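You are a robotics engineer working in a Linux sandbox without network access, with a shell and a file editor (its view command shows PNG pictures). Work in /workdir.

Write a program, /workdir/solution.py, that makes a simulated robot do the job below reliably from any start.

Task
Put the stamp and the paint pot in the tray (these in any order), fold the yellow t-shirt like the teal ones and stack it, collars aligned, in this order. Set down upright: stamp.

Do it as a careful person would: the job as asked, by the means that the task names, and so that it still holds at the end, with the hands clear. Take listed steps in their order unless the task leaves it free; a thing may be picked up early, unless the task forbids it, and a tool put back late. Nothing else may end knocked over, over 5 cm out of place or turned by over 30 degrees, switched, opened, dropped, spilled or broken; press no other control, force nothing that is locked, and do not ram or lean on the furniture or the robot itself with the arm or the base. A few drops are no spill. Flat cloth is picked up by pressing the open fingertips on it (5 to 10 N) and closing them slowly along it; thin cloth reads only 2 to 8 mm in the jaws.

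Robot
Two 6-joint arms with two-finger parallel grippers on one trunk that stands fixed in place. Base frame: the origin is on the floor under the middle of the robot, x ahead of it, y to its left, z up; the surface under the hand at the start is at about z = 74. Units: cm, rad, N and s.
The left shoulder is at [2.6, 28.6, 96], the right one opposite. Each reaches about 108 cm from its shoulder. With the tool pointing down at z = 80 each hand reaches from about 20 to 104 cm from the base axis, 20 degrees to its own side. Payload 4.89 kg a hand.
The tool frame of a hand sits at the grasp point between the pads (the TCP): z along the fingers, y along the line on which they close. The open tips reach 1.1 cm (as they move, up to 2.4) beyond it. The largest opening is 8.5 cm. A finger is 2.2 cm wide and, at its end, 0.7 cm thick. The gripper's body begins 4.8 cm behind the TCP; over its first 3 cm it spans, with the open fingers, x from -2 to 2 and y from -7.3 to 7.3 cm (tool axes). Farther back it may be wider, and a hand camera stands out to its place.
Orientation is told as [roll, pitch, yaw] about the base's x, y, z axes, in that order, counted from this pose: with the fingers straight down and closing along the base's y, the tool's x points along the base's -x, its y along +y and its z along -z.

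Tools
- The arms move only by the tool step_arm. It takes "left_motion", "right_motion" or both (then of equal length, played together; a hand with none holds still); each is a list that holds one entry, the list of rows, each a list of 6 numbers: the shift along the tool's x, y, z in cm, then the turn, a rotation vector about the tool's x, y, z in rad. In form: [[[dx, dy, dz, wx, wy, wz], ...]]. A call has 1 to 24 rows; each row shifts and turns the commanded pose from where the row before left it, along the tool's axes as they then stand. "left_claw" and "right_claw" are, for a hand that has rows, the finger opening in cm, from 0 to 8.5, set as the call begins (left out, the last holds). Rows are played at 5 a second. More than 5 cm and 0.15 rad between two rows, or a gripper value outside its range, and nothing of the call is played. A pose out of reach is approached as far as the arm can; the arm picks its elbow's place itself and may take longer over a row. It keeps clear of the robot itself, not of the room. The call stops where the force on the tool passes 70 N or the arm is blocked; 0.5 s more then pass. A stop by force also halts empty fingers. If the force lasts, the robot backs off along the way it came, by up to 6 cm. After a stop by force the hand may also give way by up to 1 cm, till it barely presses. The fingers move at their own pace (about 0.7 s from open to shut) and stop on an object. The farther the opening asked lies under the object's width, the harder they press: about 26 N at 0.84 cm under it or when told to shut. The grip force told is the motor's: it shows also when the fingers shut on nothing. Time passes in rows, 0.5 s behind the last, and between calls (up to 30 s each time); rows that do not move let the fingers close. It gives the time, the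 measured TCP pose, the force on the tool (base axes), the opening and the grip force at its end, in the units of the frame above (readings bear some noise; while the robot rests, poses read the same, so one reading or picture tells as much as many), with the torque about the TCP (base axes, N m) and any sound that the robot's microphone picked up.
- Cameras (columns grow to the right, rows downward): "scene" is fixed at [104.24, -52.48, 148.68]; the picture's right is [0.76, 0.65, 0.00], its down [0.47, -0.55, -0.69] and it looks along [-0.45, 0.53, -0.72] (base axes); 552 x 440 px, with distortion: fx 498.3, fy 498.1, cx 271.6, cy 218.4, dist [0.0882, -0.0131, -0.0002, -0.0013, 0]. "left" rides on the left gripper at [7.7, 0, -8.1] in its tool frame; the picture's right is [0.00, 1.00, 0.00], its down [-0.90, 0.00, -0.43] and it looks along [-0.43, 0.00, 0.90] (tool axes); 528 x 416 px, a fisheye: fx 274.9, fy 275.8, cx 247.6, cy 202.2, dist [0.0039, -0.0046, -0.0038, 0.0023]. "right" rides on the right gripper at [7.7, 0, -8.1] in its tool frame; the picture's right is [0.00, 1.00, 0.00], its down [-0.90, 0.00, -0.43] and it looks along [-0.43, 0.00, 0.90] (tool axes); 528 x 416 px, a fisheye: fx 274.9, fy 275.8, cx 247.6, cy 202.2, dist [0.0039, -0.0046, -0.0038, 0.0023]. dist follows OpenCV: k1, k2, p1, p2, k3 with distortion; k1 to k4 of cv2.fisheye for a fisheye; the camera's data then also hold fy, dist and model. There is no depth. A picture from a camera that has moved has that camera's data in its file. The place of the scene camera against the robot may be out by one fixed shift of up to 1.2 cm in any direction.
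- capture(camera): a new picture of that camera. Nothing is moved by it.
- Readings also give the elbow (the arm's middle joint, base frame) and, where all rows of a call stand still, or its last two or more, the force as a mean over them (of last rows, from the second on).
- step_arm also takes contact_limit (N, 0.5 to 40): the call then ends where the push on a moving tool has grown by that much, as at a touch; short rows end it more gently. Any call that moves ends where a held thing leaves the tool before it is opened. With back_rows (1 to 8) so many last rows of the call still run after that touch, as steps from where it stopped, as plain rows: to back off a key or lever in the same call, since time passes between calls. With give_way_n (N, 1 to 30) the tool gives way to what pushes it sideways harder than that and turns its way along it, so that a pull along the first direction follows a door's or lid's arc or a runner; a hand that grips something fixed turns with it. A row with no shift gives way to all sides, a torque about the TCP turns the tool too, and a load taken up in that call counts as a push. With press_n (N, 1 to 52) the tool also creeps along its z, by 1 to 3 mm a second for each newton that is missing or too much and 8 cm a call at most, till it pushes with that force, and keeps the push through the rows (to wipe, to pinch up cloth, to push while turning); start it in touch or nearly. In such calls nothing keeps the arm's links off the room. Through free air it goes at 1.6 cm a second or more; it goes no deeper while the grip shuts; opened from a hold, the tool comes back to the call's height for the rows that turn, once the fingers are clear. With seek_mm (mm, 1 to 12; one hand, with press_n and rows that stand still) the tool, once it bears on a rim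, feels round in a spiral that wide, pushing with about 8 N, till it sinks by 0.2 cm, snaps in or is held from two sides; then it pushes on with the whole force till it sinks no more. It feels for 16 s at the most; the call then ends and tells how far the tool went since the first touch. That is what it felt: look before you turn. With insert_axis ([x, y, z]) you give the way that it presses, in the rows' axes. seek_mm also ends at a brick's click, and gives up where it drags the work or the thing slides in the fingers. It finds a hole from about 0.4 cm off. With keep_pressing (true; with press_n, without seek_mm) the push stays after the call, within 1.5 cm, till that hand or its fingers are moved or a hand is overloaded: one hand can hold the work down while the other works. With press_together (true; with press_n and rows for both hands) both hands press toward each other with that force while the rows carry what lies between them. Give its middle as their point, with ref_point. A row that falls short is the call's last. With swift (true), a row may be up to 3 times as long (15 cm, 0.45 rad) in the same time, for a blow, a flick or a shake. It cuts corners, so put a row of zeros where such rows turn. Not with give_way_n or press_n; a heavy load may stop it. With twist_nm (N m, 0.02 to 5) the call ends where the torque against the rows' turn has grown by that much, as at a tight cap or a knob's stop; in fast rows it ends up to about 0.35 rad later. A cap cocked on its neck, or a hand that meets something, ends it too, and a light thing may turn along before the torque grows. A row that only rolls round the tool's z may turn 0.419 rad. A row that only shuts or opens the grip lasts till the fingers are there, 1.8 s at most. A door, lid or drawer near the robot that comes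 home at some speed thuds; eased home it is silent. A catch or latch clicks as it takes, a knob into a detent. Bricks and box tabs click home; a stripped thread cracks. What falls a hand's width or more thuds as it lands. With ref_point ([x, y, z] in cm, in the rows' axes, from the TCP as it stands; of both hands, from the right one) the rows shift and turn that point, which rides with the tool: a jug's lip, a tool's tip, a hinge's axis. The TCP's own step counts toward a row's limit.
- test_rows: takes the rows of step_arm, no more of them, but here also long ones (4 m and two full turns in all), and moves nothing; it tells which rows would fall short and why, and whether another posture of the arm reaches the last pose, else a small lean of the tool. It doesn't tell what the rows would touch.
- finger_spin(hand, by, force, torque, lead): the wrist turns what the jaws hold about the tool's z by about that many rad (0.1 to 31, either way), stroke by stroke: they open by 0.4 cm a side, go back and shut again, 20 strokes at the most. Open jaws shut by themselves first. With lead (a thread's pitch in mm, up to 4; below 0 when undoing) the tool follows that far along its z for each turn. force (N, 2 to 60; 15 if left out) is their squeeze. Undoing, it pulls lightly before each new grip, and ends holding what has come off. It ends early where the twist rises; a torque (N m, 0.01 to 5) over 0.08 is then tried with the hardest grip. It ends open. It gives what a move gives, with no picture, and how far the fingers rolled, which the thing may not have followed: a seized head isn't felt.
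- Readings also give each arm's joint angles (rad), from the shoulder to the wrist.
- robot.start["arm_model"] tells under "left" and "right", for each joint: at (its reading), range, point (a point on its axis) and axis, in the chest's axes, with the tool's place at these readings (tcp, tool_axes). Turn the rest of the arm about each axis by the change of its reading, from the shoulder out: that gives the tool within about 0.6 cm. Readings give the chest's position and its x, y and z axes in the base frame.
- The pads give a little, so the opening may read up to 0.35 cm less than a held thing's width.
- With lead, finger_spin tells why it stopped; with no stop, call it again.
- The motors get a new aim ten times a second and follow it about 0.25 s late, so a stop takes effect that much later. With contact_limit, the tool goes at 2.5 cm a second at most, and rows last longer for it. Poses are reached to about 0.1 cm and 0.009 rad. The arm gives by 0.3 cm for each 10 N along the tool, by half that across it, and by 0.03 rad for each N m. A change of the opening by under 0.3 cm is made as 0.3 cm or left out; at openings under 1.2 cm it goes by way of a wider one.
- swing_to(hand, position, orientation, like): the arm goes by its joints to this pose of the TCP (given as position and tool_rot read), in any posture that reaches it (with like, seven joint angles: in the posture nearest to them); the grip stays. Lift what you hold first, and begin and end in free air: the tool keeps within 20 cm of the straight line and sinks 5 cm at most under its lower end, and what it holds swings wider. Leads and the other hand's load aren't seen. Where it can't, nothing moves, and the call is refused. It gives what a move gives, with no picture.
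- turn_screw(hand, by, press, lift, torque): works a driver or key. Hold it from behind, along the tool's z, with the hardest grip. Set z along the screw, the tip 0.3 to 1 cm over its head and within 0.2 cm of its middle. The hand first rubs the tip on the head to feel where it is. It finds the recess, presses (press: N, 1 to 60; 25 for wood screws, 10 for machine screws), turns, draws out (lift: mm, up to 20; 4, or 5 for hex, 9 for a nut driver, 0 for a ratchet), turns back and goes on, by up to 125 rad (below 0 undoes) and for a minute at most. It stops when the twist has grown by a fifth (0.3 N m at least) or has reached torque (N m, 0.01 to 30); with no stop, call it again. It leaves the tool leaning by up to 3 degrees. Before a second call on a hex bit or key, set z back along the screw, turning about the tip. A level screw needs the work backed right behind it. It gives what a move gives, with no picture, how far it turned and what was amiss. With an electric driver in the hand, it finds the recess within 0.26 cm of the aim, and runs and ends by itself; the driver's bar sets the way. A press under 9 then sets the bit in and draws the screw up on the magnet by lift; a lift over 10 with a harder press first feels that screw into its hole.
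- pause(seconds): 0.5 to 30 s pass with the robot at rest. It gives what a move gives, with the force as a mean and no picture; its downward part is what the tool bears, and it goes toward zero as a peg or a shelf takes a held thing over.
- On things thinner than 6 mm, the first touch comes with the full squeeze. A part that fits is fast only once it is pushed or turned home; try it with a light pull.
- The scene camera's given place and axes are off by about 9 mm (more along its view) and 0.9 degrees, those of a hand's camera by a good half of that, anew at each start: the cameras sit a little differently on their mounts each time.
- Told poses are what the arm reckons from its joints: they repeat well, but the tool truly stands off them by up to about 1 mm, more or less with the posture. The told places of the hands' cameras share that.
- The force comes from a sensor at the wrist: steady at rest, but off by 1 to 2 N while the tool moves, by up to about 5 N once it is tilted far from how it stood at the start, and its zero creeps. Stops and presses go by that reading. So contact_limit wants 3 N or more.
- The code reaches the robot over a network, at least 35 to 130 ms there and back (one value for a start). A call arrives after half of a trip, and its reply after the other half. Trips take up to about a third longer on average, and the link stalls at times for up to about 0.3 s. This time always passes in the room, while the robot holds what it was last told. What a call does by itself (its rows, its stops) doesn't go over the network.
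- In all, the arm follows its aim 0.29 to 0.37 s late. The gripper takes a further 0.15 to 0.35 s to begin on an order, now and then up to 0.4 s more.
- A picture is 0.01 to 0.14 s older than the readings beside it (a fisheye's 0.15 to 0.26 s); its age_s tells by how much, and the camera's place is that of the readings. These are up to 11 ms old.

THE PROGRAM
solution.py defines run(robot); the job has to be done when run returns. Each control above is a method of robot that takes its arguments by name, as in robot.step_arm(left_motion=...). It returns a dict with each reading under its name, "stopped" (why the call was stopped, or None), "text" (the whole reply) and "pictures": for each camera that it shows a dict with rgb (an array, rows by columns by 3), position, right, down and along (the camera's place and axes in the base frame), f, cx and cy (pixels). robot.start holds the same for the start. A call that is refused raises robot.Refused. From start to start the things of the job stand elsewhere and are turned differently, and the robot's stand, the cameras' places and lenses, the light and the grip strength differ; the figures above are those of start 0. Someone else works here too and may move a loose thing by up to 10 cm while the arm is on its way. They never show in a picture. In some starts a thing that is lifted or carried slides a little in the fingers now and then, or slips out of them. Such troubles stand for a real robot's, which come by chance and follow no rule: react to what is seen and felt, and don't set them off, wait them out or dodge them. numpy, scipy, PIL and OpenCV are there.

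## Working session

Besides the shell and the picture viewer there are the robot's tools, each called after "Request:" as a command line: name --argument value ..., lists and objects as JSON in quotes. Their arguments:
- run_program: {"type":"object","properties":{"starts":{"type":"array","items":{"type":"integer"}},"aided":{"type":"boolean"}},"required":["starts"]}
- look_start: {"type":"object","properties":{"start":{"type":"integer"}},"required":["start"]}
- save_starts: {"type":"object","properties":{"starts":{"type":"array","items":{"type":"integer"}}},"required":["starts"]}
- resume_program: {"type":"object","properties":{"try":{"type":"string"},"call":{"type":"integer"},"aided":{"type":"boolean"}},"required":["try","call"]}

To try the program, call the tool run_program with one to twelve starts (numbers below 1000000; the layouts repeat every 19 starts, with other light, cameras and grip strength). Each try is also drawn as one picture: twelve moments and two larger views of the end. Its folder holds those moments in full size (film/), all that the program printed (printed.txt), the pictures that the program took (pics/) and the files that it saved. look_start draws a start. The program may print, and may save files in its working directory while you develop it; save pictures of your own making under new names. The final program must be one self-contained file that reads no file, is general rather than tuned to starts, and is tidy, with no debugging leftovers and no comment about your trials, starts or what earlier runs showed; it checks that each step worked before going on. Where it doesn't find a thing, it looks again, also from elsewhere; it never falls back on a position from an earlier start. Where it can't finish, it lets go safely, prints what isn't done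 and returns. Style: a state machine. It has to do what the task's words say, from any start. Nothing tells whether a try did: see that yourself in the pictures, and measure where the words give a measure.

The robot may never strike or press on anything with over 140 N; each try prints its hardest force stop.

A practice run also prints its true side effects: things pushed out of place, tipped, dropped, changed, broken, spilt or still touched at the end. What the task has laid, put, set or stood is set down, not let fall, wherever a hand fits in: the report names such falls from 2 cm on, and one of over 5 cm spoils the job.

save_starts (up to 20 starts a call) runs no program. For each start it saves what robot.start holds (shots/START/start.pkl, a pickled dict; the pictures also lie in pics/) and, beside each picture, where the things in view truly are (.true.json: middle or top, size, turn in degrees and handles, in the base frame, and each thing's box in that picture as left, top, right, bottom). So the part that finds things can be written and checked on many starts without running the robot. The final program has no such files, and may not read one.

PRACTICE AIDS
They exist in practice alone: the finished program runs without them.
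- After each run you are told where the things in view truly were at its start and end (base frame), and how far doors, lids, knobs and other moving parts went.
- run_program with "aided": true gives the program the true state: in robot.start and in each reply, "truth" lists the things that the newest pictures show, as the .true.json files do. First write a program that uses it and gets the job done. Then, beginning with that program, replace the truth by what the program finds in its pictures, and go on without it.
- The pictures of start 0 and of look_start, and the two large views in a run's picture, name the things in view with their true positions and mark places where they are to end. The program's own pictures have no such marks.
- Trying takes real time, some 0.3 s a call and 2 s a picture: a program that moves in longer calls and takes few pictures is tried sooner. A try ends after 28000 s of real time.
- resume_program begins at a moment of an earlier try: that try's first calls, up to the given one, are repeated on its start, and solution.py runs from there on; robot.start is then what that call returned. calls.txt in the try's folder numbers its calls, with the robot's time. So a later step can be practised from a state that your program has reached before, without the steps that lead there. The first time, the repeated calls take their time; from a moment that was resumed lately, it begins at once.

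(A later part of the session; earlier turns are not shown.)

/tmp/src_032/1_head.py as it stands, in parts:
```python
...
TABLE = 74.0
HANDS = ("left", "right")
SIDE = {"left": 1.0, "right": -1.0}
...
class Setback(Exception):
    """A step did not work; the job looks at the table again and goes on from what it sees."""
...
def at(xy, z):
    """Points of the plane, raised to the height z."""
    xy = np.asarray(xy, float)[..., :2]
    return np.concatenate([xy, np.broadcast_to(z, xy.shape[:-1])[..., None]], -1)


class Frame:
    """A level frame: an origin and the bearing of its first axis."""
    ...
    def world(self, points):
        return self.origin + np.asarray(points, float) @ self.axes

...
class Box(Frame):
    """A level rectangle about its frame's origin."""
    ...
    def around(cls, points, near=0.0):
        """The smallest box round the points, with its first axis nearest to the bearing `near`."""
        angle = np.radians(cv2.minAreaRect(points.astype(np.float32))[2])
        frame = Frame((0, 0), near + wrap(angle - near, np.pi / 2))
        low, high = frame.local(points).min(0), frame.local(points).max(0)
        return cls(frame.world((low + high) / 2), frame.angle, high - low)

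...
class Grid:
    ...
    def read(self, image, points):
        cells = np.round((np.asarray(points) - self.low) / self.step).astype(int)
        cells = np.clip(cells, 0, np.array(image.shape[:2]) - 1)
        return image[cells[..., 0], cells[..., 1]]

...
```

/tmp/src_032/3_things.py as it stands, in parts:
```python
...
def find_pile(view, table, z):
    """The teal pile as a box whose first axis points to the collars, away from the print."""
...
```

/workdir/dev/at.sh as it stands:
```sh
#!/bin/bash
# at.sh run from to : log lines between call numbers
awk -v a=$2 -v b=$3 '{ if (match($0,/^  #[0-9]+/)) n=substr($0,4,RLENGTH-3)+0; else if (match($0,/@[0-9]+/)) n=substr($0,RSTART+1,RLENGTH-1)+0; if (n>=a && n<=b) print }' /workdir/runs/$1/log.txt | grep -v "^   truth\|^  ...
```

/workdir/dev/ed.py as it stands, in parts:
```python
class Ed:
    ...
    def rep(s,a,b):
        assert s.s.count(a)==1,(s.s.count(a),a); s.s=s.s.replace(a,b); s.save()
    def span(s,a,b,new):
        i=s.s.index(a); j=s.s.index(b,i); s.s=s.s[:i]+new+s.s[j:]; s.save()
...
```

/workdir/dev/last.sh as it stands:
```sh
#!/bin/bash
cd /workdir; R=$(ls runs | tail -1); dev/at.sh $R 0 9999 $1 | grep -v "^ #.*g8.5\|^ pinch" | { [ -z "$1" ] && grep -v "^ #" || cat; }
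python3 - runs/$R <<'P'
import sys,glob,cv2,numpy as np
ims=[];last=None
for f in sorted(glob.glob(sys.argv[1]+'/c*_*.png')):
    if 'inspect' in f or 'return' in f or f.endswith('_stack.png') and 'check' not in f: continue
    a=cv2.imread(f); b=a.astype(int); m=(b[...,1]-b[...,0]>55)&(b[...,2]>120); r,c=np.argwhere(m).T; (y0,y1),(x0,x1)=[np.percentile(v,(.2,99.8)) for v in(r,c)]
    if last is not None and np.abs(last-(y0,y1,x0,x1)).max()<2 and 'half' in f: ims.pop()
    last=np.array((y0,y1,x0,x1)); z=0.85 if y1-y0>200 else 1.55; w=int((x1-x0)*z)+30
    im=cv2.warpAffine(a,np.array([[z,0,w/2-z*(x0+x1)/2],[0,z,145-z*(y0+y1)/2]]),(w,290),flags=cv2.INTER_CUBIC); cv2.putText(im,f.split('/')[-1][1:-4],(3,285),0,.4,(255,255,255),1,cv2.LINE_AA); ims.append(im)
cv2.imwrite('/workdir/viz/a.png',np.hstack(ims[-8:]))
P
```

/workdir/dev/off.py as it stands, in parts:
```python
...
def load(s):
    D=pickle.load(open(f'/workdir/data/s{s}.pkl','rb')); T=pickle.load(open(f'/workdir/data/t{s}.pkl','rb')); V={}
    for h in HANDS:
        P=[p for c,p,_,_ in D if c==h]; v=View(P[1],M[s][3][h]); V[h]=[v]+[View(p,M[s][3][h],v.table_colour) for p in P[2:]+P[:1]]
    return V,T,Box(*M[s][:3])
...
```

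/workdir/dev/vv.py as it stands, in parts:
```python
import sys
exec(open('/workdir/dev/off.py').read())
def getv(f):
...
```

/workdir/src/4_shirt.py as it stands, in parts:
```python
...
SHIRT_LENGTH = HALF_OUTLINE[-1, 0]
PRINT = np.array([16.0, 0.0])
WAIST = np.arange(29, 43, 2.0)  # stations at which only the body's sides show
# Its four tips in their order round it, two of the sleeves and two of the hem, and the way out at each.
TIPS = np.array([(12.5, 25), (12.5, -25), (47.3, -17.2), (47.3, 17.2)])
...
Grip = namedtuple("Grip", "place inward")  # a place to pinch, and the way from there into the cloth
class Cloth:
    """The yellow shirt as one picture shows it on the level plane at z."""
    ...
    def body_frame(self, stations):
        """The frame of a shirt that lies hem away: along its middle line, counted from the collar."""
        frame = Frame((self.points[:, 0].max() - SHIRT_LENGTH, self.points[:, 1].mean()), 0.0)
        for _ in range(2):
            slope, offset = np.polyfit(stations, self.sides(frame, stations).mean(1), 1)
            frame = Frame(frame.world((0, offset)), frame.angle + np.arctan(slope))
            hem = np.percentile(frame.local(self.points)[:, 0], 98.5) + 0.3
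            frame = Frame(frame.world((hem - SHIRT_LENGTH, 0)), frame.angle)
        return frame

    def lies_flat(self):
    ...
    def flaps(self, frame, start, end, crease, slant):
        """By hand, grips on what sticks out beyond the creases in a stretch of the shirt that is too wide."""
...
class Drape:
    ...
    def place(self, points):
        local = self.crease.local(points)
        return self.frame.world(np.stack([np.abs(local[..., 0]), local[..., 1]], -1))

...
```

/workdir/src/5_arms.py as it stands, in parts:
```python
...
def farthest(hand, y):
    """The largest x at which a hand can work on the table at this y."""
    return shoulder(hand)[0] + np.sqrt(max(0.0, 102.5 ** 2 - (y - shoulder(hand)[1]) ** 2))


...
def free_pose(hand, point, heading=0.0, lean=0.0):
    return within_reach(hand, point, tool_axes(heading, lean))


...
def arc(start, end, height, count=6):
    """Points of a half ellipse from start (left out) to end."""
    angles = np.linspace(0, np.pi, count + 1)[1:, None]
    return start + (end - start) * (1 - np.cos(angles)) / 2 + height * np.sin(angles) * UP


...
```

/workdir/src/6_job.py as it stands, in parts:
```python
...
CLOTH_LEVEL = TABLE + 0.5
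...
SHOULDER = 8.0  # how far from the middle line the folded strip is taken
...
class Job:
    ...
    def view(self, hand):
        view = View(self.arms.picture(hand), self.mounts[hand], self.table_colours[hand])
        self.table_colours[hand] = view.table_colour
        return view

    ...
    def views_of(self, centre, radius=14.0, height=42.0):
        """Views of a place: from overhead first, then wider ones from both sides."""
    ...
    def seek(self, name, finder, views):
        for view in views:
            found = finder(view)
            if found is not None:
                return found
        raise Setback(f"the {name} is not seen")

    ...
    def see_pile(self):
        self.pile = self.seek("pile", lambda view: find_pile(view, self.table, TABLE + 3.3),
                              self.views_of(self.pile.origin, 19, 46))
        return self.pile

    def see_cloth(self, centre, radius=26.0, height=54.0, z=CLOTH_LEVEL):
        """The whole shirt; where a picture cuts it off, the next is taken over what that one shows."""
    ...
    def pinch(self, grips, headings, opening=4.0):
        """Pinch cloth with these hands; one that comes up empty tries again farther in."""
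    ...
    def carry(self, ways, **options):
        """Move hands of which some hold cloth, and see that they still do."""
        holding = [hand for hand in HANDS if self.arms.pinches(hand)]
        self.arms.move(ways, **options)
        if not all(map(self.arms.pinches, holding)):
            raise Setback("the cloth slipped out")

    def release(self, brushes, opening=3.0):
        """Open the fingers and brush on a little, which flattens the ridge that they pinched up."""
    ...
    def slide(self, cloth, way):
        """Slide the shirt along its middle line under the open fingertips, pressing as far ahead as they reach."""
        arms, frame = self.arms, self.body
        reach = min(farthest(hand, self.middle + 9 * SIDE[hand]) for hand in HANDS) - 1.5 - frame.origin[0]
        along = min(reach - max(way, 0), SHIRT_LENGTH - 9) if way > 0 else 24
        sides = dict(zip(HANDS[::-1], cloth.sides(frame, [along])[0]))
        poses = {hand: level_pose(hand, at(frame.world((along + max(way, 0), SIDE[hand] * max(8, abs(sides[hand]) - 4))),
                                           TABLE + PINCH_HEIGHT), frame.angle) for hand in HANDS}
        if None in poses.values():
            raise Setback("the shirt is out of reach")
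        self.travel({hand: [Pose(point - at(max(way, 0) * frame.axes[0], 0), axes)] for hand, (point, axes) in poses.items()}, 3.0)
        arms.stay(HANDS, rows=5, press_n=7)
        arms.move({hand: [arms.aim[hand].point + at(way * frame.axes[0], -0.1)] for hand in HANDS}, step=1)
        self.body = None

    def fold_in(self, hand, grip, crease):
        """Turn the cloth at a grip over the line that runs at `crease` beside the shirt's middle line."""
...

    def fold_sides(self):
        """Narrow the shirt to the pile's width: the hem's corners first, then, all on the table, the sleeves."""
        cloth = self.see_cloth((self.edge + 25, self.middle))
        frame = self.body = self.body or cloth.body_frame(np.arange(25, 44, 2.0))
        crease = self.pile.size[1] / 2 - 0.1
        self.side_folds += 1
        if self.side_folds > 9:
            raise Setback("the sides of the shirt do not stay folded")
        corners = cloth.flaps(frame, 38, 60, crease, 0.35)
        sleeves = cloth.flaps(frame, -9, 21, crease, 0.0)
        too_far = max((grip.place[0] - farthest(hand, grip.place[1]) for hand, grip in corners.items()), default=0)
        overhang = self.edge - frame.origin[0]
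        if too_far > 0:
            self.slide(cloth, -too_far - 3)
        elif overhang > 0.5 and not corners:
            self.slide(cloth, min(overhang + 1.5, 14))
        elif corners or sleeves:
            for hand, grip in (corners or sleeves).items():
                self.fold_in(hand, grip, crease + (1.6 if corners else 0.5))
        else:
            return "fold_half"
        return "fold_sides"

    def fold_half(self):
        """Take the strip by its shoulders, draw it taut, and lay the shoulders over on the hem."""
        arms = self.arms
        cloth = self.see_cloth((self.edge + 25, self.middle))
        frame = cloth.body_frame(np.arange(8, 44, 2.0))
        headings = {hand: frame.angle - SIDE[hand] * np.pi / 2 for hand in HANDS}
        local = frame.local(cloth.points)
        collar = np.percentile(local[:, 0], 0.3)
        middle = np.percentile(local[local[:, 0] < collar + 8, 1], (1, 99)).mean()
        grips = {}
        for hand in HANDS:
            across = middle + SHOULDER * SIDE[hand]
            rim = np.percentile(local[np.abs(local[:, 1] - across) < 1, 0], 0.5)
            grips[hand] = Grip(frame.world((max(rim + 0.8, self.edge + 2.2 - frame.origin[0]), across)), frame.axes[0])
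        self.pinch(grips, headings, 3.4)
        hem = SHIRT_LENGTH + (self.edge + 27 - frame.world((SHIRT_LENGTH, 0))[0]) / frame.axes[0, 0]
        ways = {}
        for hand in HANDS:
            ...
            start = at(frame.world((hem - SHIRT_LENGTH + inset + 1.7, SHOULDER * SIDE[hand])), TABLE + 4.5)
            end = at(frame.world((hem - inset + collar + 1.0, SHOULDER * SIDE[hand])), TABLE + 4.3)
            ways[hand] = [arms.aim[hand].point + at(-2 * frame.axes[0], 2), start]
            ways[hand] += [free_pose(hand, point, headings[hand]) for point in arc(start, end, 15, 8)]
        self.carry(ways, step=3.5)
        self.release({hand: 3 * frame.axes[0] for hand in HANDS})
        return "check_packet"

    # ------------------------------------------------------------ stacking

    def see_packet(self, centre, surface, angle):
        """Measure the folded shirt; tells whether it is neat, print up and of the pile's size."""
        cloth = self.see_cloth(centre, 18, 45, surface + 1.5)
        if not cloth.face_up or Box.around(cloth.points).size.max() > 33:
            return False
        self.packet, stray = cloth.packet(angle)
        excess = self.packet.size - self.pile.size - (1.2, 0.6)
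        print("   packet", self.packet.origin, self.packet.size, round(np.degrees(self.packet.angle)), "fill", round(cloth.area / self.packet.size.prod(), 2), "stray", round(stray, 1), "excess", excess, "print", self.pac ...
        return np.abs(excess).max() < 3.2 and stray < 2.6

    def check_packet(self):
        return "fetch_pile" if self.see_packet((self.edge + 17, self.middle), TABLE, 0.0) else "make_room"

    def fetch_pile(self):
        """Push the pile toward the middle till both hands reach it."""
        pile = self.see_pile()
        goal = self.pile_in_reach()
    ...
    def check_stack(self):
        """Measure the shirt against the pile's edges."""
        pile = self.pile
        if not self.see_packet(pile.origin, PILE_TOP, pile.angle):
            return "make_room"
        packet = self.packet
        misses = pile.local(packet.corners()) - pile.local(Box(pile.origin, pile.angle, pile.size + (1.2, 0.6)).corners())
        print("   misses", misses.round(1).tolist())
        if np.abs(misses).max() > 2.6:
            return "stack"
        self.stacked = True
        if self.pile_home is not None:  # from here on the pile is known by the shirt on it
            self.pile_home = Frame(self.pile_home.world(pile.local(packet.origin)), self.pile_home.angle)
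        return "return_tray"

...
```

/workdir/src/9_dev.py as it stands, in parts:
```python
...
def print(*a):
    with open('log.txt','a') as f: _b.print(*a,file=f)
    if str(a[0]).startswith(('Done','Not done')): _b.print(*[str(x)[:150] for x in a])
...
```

```bash
cd /workdir; cat > /tmp/e.py <<'E'
import sys; sys.path.insert(0,'/workdir/dev')
from ed import Ed
e=Ed('6_job.py')
e.span('    def fold_sides(self):','    # ------------------------------------------------------------ stacking','''    def fold_sides(self):
        """Narrow the shirt to the pile's width, sleeves first, sliding it to where each fold can be made."""
        cloth = self.see_cloth((self.edge + 25, self.middle))
        frame = self.body = cloth.from_hem(self.body or cloth.body_frame(WAIST))
        crease = self.pile.size[1] / 2
        self.side_folds += 1
        if self.side_folds > 9:
            raise Setback("the sides of the shirt do not stay folded")
        sleeves = cloth.flaps(frame, -9, 21, crease, 0.0)
        corners = cloth.flaps(frame, 38, 60, crease, 0.35)
        overhang = self.edge - frame.origin[0]
        spare = min(farthest(hand, self.middle + 17 * SIDE[hand]) for hand in HANDS) + 3.5 - frame.origin[0] - SHIRT_LENGTH
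        too_far = max((grip.place[0] - farthest(hand, grip.place[1]) for hand, grip in corners.items()), default=0)
        if sleeves and min(overhang - 2, spare) > 2:
            self.slide(cloth, min(overhang + 1.5, spare))
        elif not sleeves and too_far > 0.5:
            self.slide(cloth, -too_far - 2)
        elif sleeves or corners:
            for hand, grip in (sleeves or corners).items():
                self.fold_in(hand, grip, crease + (0.1 if sleeves else 1.0))
        elif overhang > 0.5:
            self.slide(cloth, min(overhang + 1.5, 14))
        else:
            return "fold_half"
        return "fold_sides"

    def fold_half(self):
        """Take the strip by its shoulders, draw it taut, and lay the shoulders over on the hem."""
        arms = self.arms
        cloth = self.see_cloth((self.edge + 25, self.middle))
        frame = cloth.body_frame(np.arange(8, 44, 2.0))
        headings = {hand: frame.angle - SIDE[hand] * np.pi / 2 for hand in HANDS}
        local = frame.local(cloth.points)
        collar = np.percentile(local[:, 0], 0.3)
        middle = np.percentile(local[local[:, 0] < collar + 8, 1], (1, 99)).mean()
        grips = {}
        for hand in HANDS:
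            across = middle + SHOULDER * SIDE[hand]
            rim = np.percentile(local[np.abs(local[:, 1] - across) < 1, 0], 0.5)
            grips[hand] = Grip(frame.world((max(rim + 0.9, self.edge + 2.2 - frame.origin[0]), across)), frame.axes[0])
        self.pinch(grips, headings, 3.5)
        drawn = Frame(frame.world((self.edge + 28 - SHIRT_LENGTH - frame.origin[0], 0)), frame.angle)
        starts = {hand: drawn.world((frame.local(arms.aim[hand].point[:2])[0] + 1.7, SHOULDER * SIDE[hand]))
                  for hand in HANDS}

        def way_over(hand, strip):
            along, across = strip.local(starts[hand])
            end = strip.world((SHIRT_LENGTH + 1.4 * collar + 2.7 - along, across))
            return [free_pose(hand, point, headings[hand])
                    for point in arc(at(starts[hand], TABLE + 4.5), at(end, TABLE + 4.3), 15, 8)]

        self.carry({hand: [arms.aim[hand].point + at(-2 * frame.axes[0], 2), at(starts[hand], TABLE + 4.5),
                           *way_over(hand, drawn)[:4]] for hand in HANDS}, step=3.5, rest=2)
        stations = np.arange(35, 44.1, 1.5)
        sides = [Cloth(self.view(hand), self.table, CLOTH_LEVEL).sides(drawn, stations)[:, i]
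                 for i, hand in enumerate(HANDS[::-1])]
        drift = np.clip(np.mean(sides), -4, 4)  # uneven grips let the drawn strip swing aside
        print("   drift", np.round(sides, 1).tolist(), cloth.sides(frame, stations).T.round(1).tolist())
        strip = Frame(drawn.world((0, -0.1 * drift)), drawn.angle + drift / 36)
        self.carry({hand: way_over(hand, strip)[4:] for hand in HANDS}, step=3.5)
        self.release({hand: 3 * strip.axes[0] for hand in HANDS})
        return "check_packet"

''')
e.rep('''if way > 0 else 24''','''if way > 0 else self.edge + 2.5 - way - frame.origin[0]''')
e.rep('''step=1)
        self.body = None
''','''step=1)
''')
e=Ed('4_shirt.py')
e.rep('''            frame = Frame(frame.world((0, offset)), frame.angle + np.arctan(slope))
            hem = np.percentile(frame.local(self.points)[:, 0], 98.5) + 0.3
            frame = Frame(frame.world((hem - SHIRT_LENGTH, 0)), frame.angle)
        return frame
''','''            frame = self.from_hem(Frame(frame.world((0, offset)), frame.angle + np.arctan(slope)))
        return frame

    def from_hem(self, frame):
        """The frame, shifted along its axis to begin a shirt's length before the hem."""
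        hem = np.percentile(frame.local(self.points)[:, 0], 98) + 0.4
        return Frame(frame.world((hem - SHIRT_LENGTH, 0)), frame.angle)
''')
E
cat dev/ed.py; python3 /tmp/e.py; dev/build.sh "{'stop':['gather','stack','make_room','fetch_pile']}"; grep -n "def slide" -A16 src/6_job.py
```

```text
class Ed:
    def __init__(s,p): s.p='/workdir/src/'+p; s.s=open(s.p).read()
    def rep(s,a,b):
        assert s.s.count(a)==1,(s.s.count(a),a); s.s=s.s.replace(a,b); s.save()
    def span(s,a,b,new):
        i=s.s.index(a); j=s.s.index(b,i); s.s=s.s[:i]+new+s.s[j:]; s.save()
    def save(s): open(s.p,'w').write(s.s)
1633 solution.py
553:    def slide(self, cloth, way):
554-        """Slide the shirt along its middle line under the open fingertips, pressing as far ahead as they reach."""
555-        arms, frame = self.arms, self.body
556-        reach = min(farthest(hand, self.middle + 9 * SIDE[hand]) for hand in HANDS) - 1.5 - frame.origin[0]
557-        along = min(reach - max(way, 0), SHIRT_LENGTH - 9) if way > 0 else self.edge + 2.5 - way - frame.origin[0]
558-        sides = dict(zip(HANDS[::-1], cloth.sides(frame, [along])[0]))
559-        poses = {hand: level_pose(hand, at(frame.world((along + max(way, 0), SIDE[hand] * max(8, abs(sides[hand]) - 4))),
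560-                                           TABLE + PINCH_HEIGHT), frame.angle) for hand in HANDS}
561-        if None in poses.values():
562-            raise Setback("the shirt is out of reach")
563-        self.travel({hand: [Pose(point - at(max(way, 0) * frame.axes[0], 0), axes)] for hand, (point, axes) in poses.items()}, 3.0)
564-        arms.stay(HANDS, rows=5, press_n=7)
565-        arms.move({hand: [arms.aim[hand].point + at(way * frame.axes[0], -0.1)] for hand in HANDS}, step=1)
566-
567-    def fold_in(self, hand, grip, crease):
568-        """Turn the cloth at a grip over the line that runs at `crease` beside the shirt's middle line."""
569-        frame = self.body
```

Request:
resume_program --try "032_start33" --call 79 --aided true

```text
start 33: the program ran to its end; ended at 297 s after 59 calls; force stops 0; side effects: none; picture: runs/038_start33/film.png
truly, at the start (base frame, cm): stamp middle [90.9, 16.0, 77.1], turned 140.0 degrees; tray top [86.0, 37.0, 74.4], turned -90.0 degrees; paint pot middle [77.1, 13.4, 76.7], turned -137.0 degrees; yellow t-shirt middle [93.1, -10.1, 77.0], its own corners (two of the hem, then the upper outer ends) [[86.1, -6.2, 74.2], [91.3, -12.6, 74.5], [89.9, -18.1, 74.1], [89.9, -0.1, 74.1]], the middle of its top edge [102.1, -14.9, 74.9], 17% lying open; tray middle [86.0, 37.0, 75.1], turned -90.0 degrees
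truly, at the end (base frame, cm): stamp middle [90.7, 36.9, 77.5], turned 137.0 degrees; tray top [86.0, 37.0, 74.4], turned -90.0 degrees; paint pot middle [81.7, 37.1, 77.1], turned -137.0 degrees; yellow t-shirt middle [86.0, -2.8, 75.5], its own corners (two of the hem, then the upper outer ends) [[90.8, 1.9, 75.1], [92.5, -6.3, 75.3], [87.5, -3.3, 74.5], [86.8, -6.4, 75.9]], the middle of its top edge [97.4, -1.8, 75.3], 27% lying open; tray middle [86.0, 37.0, 75.1], turned -90.0 degrees
Not done: the yellow t-shirt is not folded and stacked neatly
```

```bash
cd /workdir; dev/last.sh
```

```text
resume /workdir/runs/037_start33/st079_inspect.pkl 0.0
 == inspect @79 t=177 real 0 
 drape [[47.3 -13.8]
 [47.3 17.2]] match 0.96 span 32.8
 flat 34.9 35.1 [20.5 20.8] 2.0
 == fold_sides @81 t=182 real 7 
 == fold_sides @86 t=191 real 30 
 == fold_sides @101 t=222 real 142 
 == fold_sides @115 t=248 real 226 
 == fold_sides @120 t=259 real 256 
 == fold_half @123 t=265 real 269 
 drift [[-12.7, -12.7, -12.7, -12.5, -12.5, -12.4, -12.0], [9.7, 9.5, 9.5, 9.5, 9.4, 9.2, 8.8]] [[-11.7, -11.7, -11.4, -11.2, -11.0, -11.0, -10.6], [11.3, 11.4, 11.6, 11.
 == check_packet @134 t=289 real 404 
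 packet [86.8 -2.4] [23.2 22.7] -3 fill 0.91 stray 1.3 excess [-1. 1.6] print [-3.7 0.]
 == fetch_pile @136 t=293 real 412 
Not done: the yellow t-shirt is not folded and stacked neatly
 == end t=297 real 415
```

View /workdir/viz/a.png

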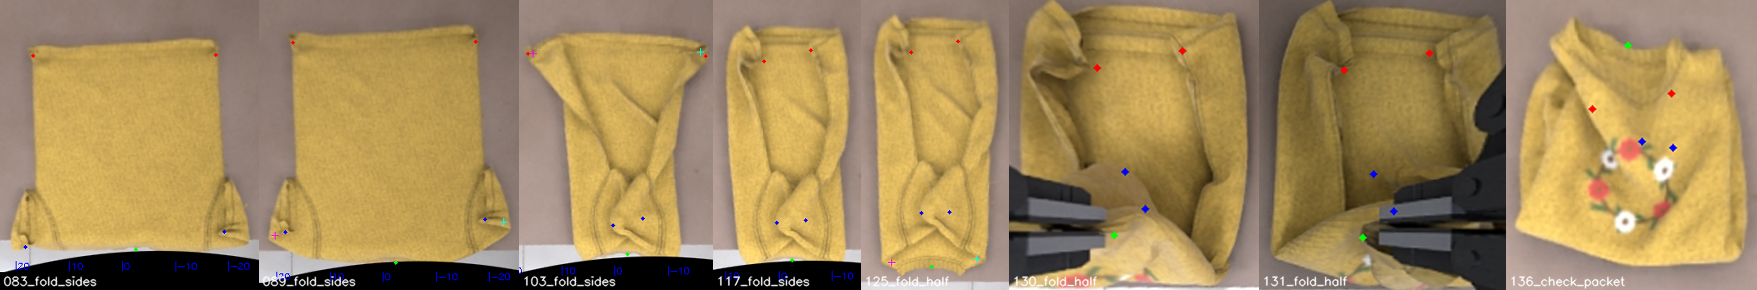

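```bash
cd /workdir; dev/at.sh 038_start33 123 136 F | cut -c1-260; ls runs/038_start33/film runs/038_start33/pics | head -40; python3 - <<'P'
import pickle,cv2,numpy as np
ims=[pickle.load(open(f'/workdir/runs/038_start33/v{n}.pkl','rb'))[0]['rgb'] for n in (130,131,136)]
cv2.imwrite('/workdir/viz/a.png',np.hstack(ims)[...,::-1])
P
```

```text
 == fold_half @123 t=265 real 269 
 #124 l [56. 34. 105.9] F[-0.1 -0.1 -0.5] g3.01 r [78.4 -6. 121.9] F[-0.9 -0.1 -1.3] g8.51 
 pinch {'left': array([71.7, 7.3]), 'right': array([72.3, -8.7])}
 #126 l [71.6 7.4 76.7] F[-0.2 0. 2.3] g3.47 r [72.1 -8.8 77.1] F[-0.1 -0.4 -0.3] g3.55 
 #127 l [71.6 7.4 76.7] F[-0.8 0.6 6.6] g3.52 r [72.1 -8.8 76.6] F[0.1 0.5 7.5] g3.55 press_n 
 #128 l [71.7 7.4 76.8] F[-0.5 -0.5 8.6] g0.29 r [72.1 -8.8 76.8] F[1.9 -0.3 7.3] g0.32 press_n 
 #129 l [74.5 7.3 93.] F[-0.2 0. -0.4] g0.24 r [74.3 -8.6 93.] F[-0.1 -0.5 -1.1] g0.32 
 drift [[-12.7, -12.7, -12.7, -12.5, -12.5, -12.4, -12.0], [9.7, 9.5, 9.5, 9.5, 9.4, 9.2, 8.8]] [[-11.7, -11.7, -11.4, -11.2, -11.0, -11.0, -10.6], [11.3, 11.4, 11.6, 11.
 #132 l [96.8 5. 78.] F[-0.5 -1. 0.9] g0.24 r [94.5 -10.7 77.9] F[-0.2 -1. 2.1] g0.32 
 #133 l [96.8 5. 77.9] F[-0.1 -0.7 0.4] g3.04 r [94.6 -10.7 77.8] F[0.4 -0.2 1.1] g3.01 
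 #134 l [95.6 5.4 81.7] F[0.2 -0.6 -0.2] g3.04 r [94.1 -10.8 81.7] F[0. -0.2 -1.3] g3.01 
 == check_packet @134 t=289 real 404 
 #135 l [56.1 33.9 105.8] F[0.4 0.1 0.1] g3.04 r [81.7 -6. 111.3] F[-0.5 -0.9 -0.5] g8.51 
 packet [86.8 -2.4] [23.2 22.7] -3 fill 0.91 stray 1.3 excess [-1. 1.6] print [-3.7 0.]
 == fetch_pile @136 t=293 real 412 
runs/038_start33/film:
00_176s.png
01_188s.png
02_200s.png
03_200s.png
04_213s.png
05_225s.png
06_241s.png
07_255s.png
08_270s.png
09_270s.png
10_286s.png
11_297s.png

runs/038_start33/pics:
106_right.json
106_right.png
108_right.json
108_right.png
115_right.json
115_right.png
132_right.json
132_right.png
147_right.json
147_right.png
154_right.json
154_right.png
156_right.json
156_right.png
162_right.json
162_right.png
163_left.json
163_left.png
169_right.json
169_right.png
```

View /workdir/viz/a.png

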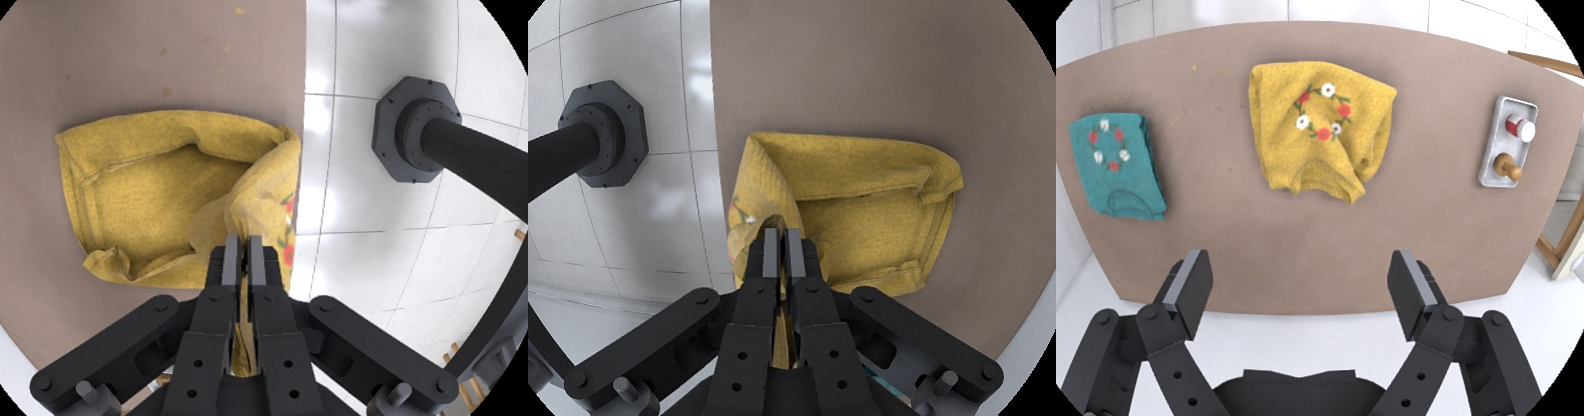

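```bash
cd /workdir; python3 - <<'P'
import pickle,cv2,numpy as np
out=[]
for r,n in (('038_start33','c136_check_packet'),('037_start33','c144_check_packet'),('036_start33','c132_check_packet'),('032_start34','c141_check_packet')):
    a=cv2.imread(f'/workdir/runs/{r}/{n}.png'); b=a.astype(int); m=(b[...,1]-b[...,0]>55)&(b[...,2]>120); rr,c=np.argwhere(m).T; cy,cx=np.median(rr),np.median(c); z=2.1
    out.append(cv2.warpAffine(a,np.array([[z,0,190-z*cx],[0,z,200-z*cy]]),(380,400),flags=cv2.INTER_CUBIC))
cv2.imwrite('/workdir/viz/a.png',np.hstack(out))
P
dev/at.sh 036_start33 117 132 F | cut -c1-200;  dev/at.sh 032_start34 130 141 F | cut -c1-200
```

```text
 == fold_half @117 t=256 real 260 
 #118 l [56. 34. 105.7] F[-0.4 0.1 0.] g3.04 r [78.4 -6. 121.9] F[-0.3 -1.1 -1.4] g8.51 
 pinch {'left': array([74.6, 7.8]), 'right': array([73.7, -8.2])}
 #120 l [74.5 7.8 76.7] F[0.2 -0.4 7.] g3.47 r [73.8 -8.2 77.] F[-1.7 0. -0.3] g3.44 
 #121 l [74.5 7.8 76.7] F[0.2 -0.6 6.3] g3.47 r [74. -8. 76.5] F[-3.5 -0.7 5.1] g3.44 press_n 
 #122 l [74.6 7.8 76.8] F[0. -0.2 6.8] g0.0 r [74. -7.9 76.7] F[-2.7 1.4 7.3] g0.4 press_n 
 #123 l [74.6 7.8 76.8] F[-0.4 0.2 0.6] g3.87 
 #124 l [75.3 7.8 76.7] F[-0.9 -0.2 3.7] g3.87 
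 #125 l [75.3 7.9 76.6] F[-0.2 -1.1 5.8] g3.92 press_n 
 #126 l [75.4 7.8 76.8] F[0.6 -1.1 7.7] g0.61 press_n 
 #127 l [78.5 7.8 92.2] F[-0.5 -0.8 -0.3] g0.51 r [78.6 -8.2 92.2] F[-0.5 0.5 -0.4] g0.35 
 #128 l [93.6 7.5 78.] F[0.1 -0.2 3.] g0.51 r [94.4 -8.6 77.8] F[-0.3 1.2 1.] g0.4 
 #129 l [93.6 7.5 77.9] F[0.8 0.1 0.3] g3.01 r [94.4 -8.6 77.8] F[-0.5 -0.6 0.8] g3.01 
 #130 l [93. 7.6 81.8] F[0. -0.6 -0.3] g3.01 r [93.8 -8.6 81.7] F[-0.9 -1. -0.9] g3.01 
 == check_packet @130 t=286 real 429 
 #131 l [55.9 34. 105.7] F[-0.1 -0.3 -0.3] g3.01 r [81.8 -5.8 111.4] F[-0.8 0.2 0.4] g8.51 
 packet [85.7 0.9] [22.4 22.6] 2 fill 0.95 stray 1.2 excess [-1.8 1.5] print [-3.9 -0.7]
 == fetch_pile @132 t=290 real 433 
 #130 r [72.7 -9.8 88.7] F[0.3 0. -0.2] g3.47 
 #131 l [56.1 34.1 105.7] F[0.6 -0.6 -0.2] g3.47 r [70.5 0. 121.5] F[-0.1 0.1 -0.6] g8.51 
 pinch {'left': array([66.3, 6.1]), 'right': array([67.7, -11.1])}
 #133 l [66.1 6.1 76.6] F[0. -0.3 0.9] g4.99 r [67.7 -11. 76.9] F[0.9 -0.5 0.3] g5.04 
 #134 l [66.2 6.1 76.5] F[-0.9 0.3 5.9] g5.04 r [67.7 -11. 76.4] F[0.8 -0.8 7.3] g5.12 press_n 
 #135 l [66. 6.1 76.8] F[0. -1.1 6.6] g0.4 r [67.7 -10.9 76.8] F[0.6 -0.2 7.7] g0.51 press_n 
 #136 l [88.8 6.8 83.7] F[-0.6 -0.1 0.2] g0.4 r [88.6 -10.3 83.6] F[0.6 -0.2 -0.8] g0.48 
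 #137 l [90.4 6.9 78.] F[-0.7 -0.2 3.] g0.4 r [90.2 -10.4 78.] F[1.2 -0.5 2.8] g0.48 
 #138 l [90.4 6.9 77.9] F[0. -0.2 1.2] g3.01 r [90.2 -10.4 77.9] F[0.9 -0.1 0.8] g3.01 
 #139 l [90.2 6.9 81.8] F[-0.6 -0.4 -0.4] g3.01 r [90.1 -10.3 81.9] F[0.3 -0.3 -0.5] g3.01 
 == check_packet @139 t=300 real 1948 
 #140 l [56.1 28.1 105.6] F[0.2 -0.8 -0.7] g3.01 r [79.1 -5.9 110.9] F[0.6 0. -0.5] g8.48 
 packet [82.4 -2.4] [23.4 20.7] 3 fill 0.98 stray 1.0 excess [-0.9 -0.6] print [-3.2 1.]
 == fetch_pile @141 t=304 real 1971 
```

View /workdir/viz/a.png

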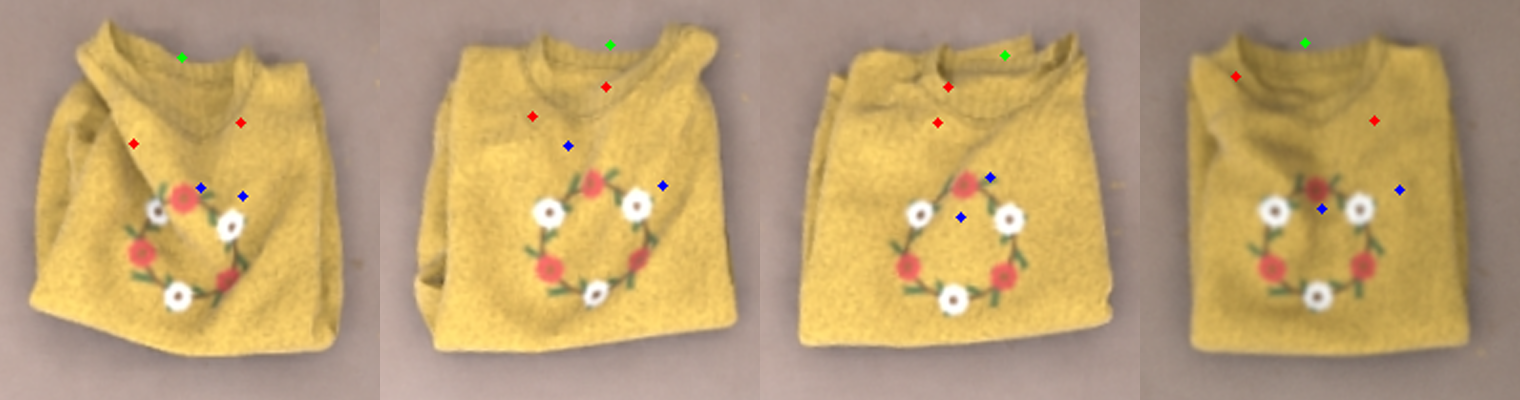

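```bash
cd /workdir; python3 - <<'P'
import pickle,glob,numpy as np,re,ast
np.set_printoptions(suppress=True,precision=1,linewidth=200)
for run in sorted(glob.glob('runs/03[1-8]_*')):
    try: L=open(run+'/log.txt').read().split('\n')
    except: continue
    t=None
    for l in L:
        if l.startswith('   truth'): t=ast.literal_eval(l[9:])
        if l.startswith('   packet') and t:
            c=np.array(t['corners'])[:,:2]; s=[np.linalg.norm(c[i]-c[i-1]) for i in (1,2)]
            print(run[5:],l[10:].split('excess')[0],l.split('print')[1],'| true',np.array(sorted(s))[::-1],c.mean(0),t['top_z'])
d=pickle.load(open('runs/038_start33/v136.pkl','rb'))[3]
for t in d: print(t)
P
```

```text
031_start17 [76.8  5.5] [23.6 21.9] 2 fill 0.98 stray 1.0   [-3.5 -0.1] | true [22.2 21.6] [76.5  5.6] 77.6
031_start17 [76.8  5.6] [23.6 21.8] 2 fill 0.99 stray 1.0   [-3.6 -0.1] | true [22.2 21.6] [76.5  5.6] 77.6
031_start17 [ 76.9 -28.8] [23.2 21.9] 1 fill 0.99 stray 0.8   [-4.   0.1] | true [22.7 20.6] [ 76.2 -28.9] 82.1
032_start19 [83.  -4.7] [22.6 21. ] 0 fill 0.98 stray 0.8   [-2.7  0. ] | true [21.2 20.5] [82.9 -5.2] 78.9
032_start24 [ 79.2 -11.5] [24.7 21.2] 3 fill 0.99 stray 0.8   [-2.9  0.8] | true [23.3 21.1] [ 78.8 -10.9] 77.3
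032_start25 [82.8 14.3] [23.9 23.4] 0 fill 0.95 stray 1.5   [-3.8  1.7] | true [21.5 21.1] [81.2 13.9] 79.0
032_start25 [82.8 14.3] [23.8 23.2] 1 fill 0.95 stray 1.4   [-3.9  1.6] | true [21.5 21.1] [81.2 13.9] 79.0
032_start25 [ 78.5 -19.9] [23.5 23.2] 17 fill 0.95 stray 1.1   [-3.   1.9] | true [22.3 20. ] [ 77.3 -20.5] 83.6
032_start25 [ 78.5 -19.8] [23.6 23.3] 17 fill 0.95 stray 1.2   [-3.1  1.9] | true [22.3 20. ] [ 77.3 -20.5] 83.6
032_start25 [ 79.2 -19.4] [24.4 24.2] 14 fill 0.94 stray 1.1   [-3.   1.7] | true [23.6 19.4] [ 78.1 -19.6] 83.5
032_start28 [83.  -1.3] [22.8 21.5] 2 fill 0.96 stray 0.8   [-2.2  1. ] | true [21.4 21. ] [82.5 -1.5] 79.0
032_start33 [87.6 -1.4] [22.4 19.6] 3 fill 0.96 stray 0.9   [-2.3  0.5] | true [22.5 20.4] [87.3 -2. ] 80.3
032_start34 [82.4 -2.4] [23.4 20.7] 3 fill 0.98 stray 1.0   [-3.2  1. ] | true [21.2 20.4] [82.2 -2. ] 78.6
032_start34 [82.4 -2.4] [23.3 20.7] 2 fill 0.99 stray 0.8   [-3.2  1. ] | true [21.2 20.4] [82.2 -2. ] 78.6
032_start34 [ 82.1 -38.8] [23.2 20.5] 26 fill 1.0 stray 0.7   [-2.9  0.6] | true [21.5 21.3] [ 82.3 -38.9] 82.2
032_start37 [83.  -2.7] [24.  22.1] -1 fill 0.98 stray 1.0   [-3.6  0.9] | true [21.8 21. ] [82.6 -2.8] 77.8
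036_start33 [85.7  0.9] [22.4 22.6] 2 fill 0.95 stray 1.2   [-3.9 -0.7] | true [23.7 20.9] [85.9  0.6] 78.0
037_start33 [84.7  3.4] [23.3 22.8] 2 fill 0.94 stray 1.2   [-2.9 -1.2] | true [22.8 22.5] [84.9  2.1] 77.7
038_start33 [86.8 -2.4] [23.2 22.7] -3 fill 0.91 stray 1.3   [-3.7  0. ] | true [23.1 18.8] [87.1 -2.5] 78.7
{'name': 'stamp', 'centre': [90.7, 36.9, 77.5], 'size': [5.2, 5.2, 6.3], 'yaw': 137.0, 'tilt': 0, 'foot_top_z': [74.4, 80.7]}
{'name': 'tray', 'top': [86.0, 37.0, 74.4], 'size': [10.0, 18.0], 'yaw': -90.0}
{'name': 'paint pot', 'centre': [81.7, 37.1, 77.1], 'size': [4.4, 4.4, 5.5], 'yaw': -137.0, 'tilt': 0, 'foot_top_z': [74.4, 79.9]}
{'name': 'yellow t-shirt', 'centre': [86.0, -2.8, 75.5], 'corners': [[96.8, 5.8, 76.4], [78.3, 9.2, 76.6], [76.1, -13.8, 74.7], [97.1, -11.2, 75.7]], 'top_z': 78.7, 'own_corners': [[90.8, 1.9, 75.1], [92.5, -6.3, 75.3], [87.5, -3.3, 74.5], [86.8, -6.4, 75.9]], 'lies_open': 0.27, 'neck': [97.4, -1.8, 75.3]}
{'name': 'tray', 'centre': [86.0, 37.0, 75.1], 'size': [11.0, 19.0, 2.2], 'yaw': -90.0, 'tilt': 0, 'foot_top_z': [74.0, 76.2]}
```

```bash
cd /workdir; python3 - <<'P'
import cv2,glob
for r in ('031_start17','032_start34'):
    a=cv2.imread(f'runs/{r}/film.png'); print(a.shape, glob.glob(f'runs/{r}/film/*')[-1], cv2.imread(sorted(glob.glob(f'runs/{r}/film/*'))[-1]).shape)
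a=cv2.imread('runs/032_start34/film.png'); h=a.shape[0]; cv2.imwrite('viz/a.png',a[int(h*0.5):])
P
```

```text
(1000, 1280, 3) runs/031_start17/film/09_275s.png (400, 640, 3)
(1000, 1280, 3) runs/032_start34/film/05_109s.png (400, 640, 3)
```

View /workdir/viz/a.png

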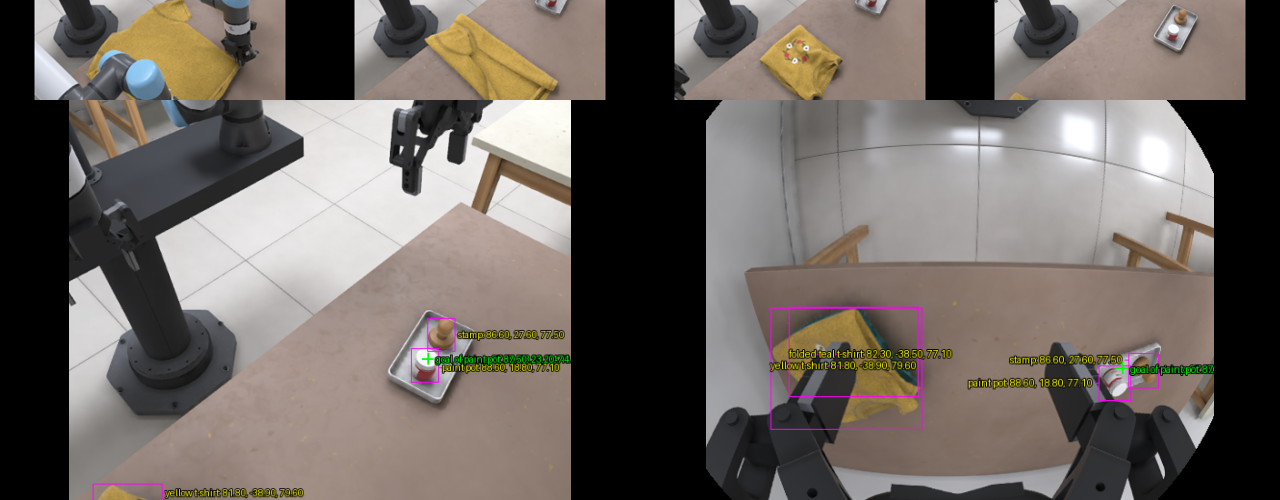

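```bash
cd /workdir; cat > /tmp/e.py <<'E'
import sys; sys.path.insert(0,'/workdir/dev')
from ed import Ed
e=Ed('6_job.py')
e.rep('''        def way_over(hand, strip):
            along, across = strip.local(starts[hand])
            end = strip.world((SHIRT_LENGTH + 1.4 * collar + 2.7 - along, across))
''','''        landing = SHIRT_LENGTH + 1.4 * collar + 2.7 - np.mean([drawn.local(start)[0] for start in starts.values()])

        def way_over(hand, strip):
            end = strip.world((landing, SHOULDER * SIDE[hand]))
''')
e.span('    def see_packet(self, centre, surface, angle):','    def check_packet(self):','''    def see_packet(self, centre, surface, angle):
        """Measure the folded shirt; tells whether it is neat, print up and of the pile's size."""
        cloth = self.see_cloth(centre, 18, 45, surface + 1.5)
        if not cloth.face_up or Box.around(cloth.points).size.max() > 33:
            return False
        packet, stray = cloth.packet(angle)
        along, across = packet.local(cloth.print.mean(0))
        faults = (np.abs(packet.size - FOLDED).max() / 1.9, stray / 1.3, (1 - cloth.area / packet.size.prod()) / 0.045,
                  abs(across) / 1.5, (PRINT[0] - (packet.size[0] / 2 - along)) / 1.8)
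        print("   packet", packet.origin, packet.size, round(np.degrees(packet.angle)), "size/stray/fill/centre/collar", np.round(faults, 2).tolist())
        # the more often it has been folded, and once it has passed, the less it takes to pass
        leeway = 0.85 + 0.15 * self.visits["fold_half"] + 0.15 * (self.packet is not None)
        self.packet = packet if max(faults) < leeway else None
        return self.packet is not None

''')
e.rep('''        cloth = self.see_cloth(centre, 18, 45, surface + 1.5)
        if not cloth.face_up or Box.around(cloth.points).size.max() > 33:
            return False
        packet, stray''','''        cloth = self.see_cloth(centre, 18, 45, surface + 1.5)
        if not cloth.face_up or Box.around(cloth.points).size.max() > 33:
            self.packet = None
            return False
        packet, stray''')
e.rep('''Box(pile.origin, pile.angle, pile.size + (1.2, 0.6)).corners())''','''pile.corners())''')
e.rep('''if np.abs(misses).max() > 2.6:''','''if np.abs(misses).max() > 2.2:''')
e.rep('''        self.pile = self.seek("pile", lambda view: find_pile(view, self.table, TABLE + 3.3),
                              self.views_of(self.pile.origin, 19, 46))
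''','''        seen = self.seek("pile", lambda view: find_pile(view, self.table, TABLE + 3.3),
                         self.views_of(self.pile.origin, 19, 46))
        self.pile = Box(seen.origin, seen.angle, FOLDED)
''')
e.rep("crease = self.pile.size[1] / 2\n","crease = FOLDED[1] / 2 - 0.2\n")
e=Ed('4_shirt.py')
e.rep('''PRINT = np.array([16.0, 0.0])
''','''PRINT = np.array([16.0, 0.0])
FOLDED = np.array([24.2, 21.5])  # such a shirt as it lies on the pile
''')
E
python3 /tmp/e.py; grep -n "self.packet" src/6_job.py
```

```text
47:        self.body = self.packet = None  # the frame of the flat shirt, and the box of the folded one
379:        if shift > 5 and pile.max() + ROOM > 12 and self.packet is None:
650:            self.packet = None
658:        leeway = 0.85 + 0.15 * self.visits["fold_half"] + 0.15 * (self.packet is not None)
659:        self.packet = packet if max(faults) < leeway else None
660:        return self.packet is not None
679:        on_pile = pile.outside(self.packet.origin) < 0
681:        if not self.see_packet(self.packet.origin, surface, self.packet.angle):
683:        packet, raised = self.packet, surface - TABLE
711:        packet = self.packet
```

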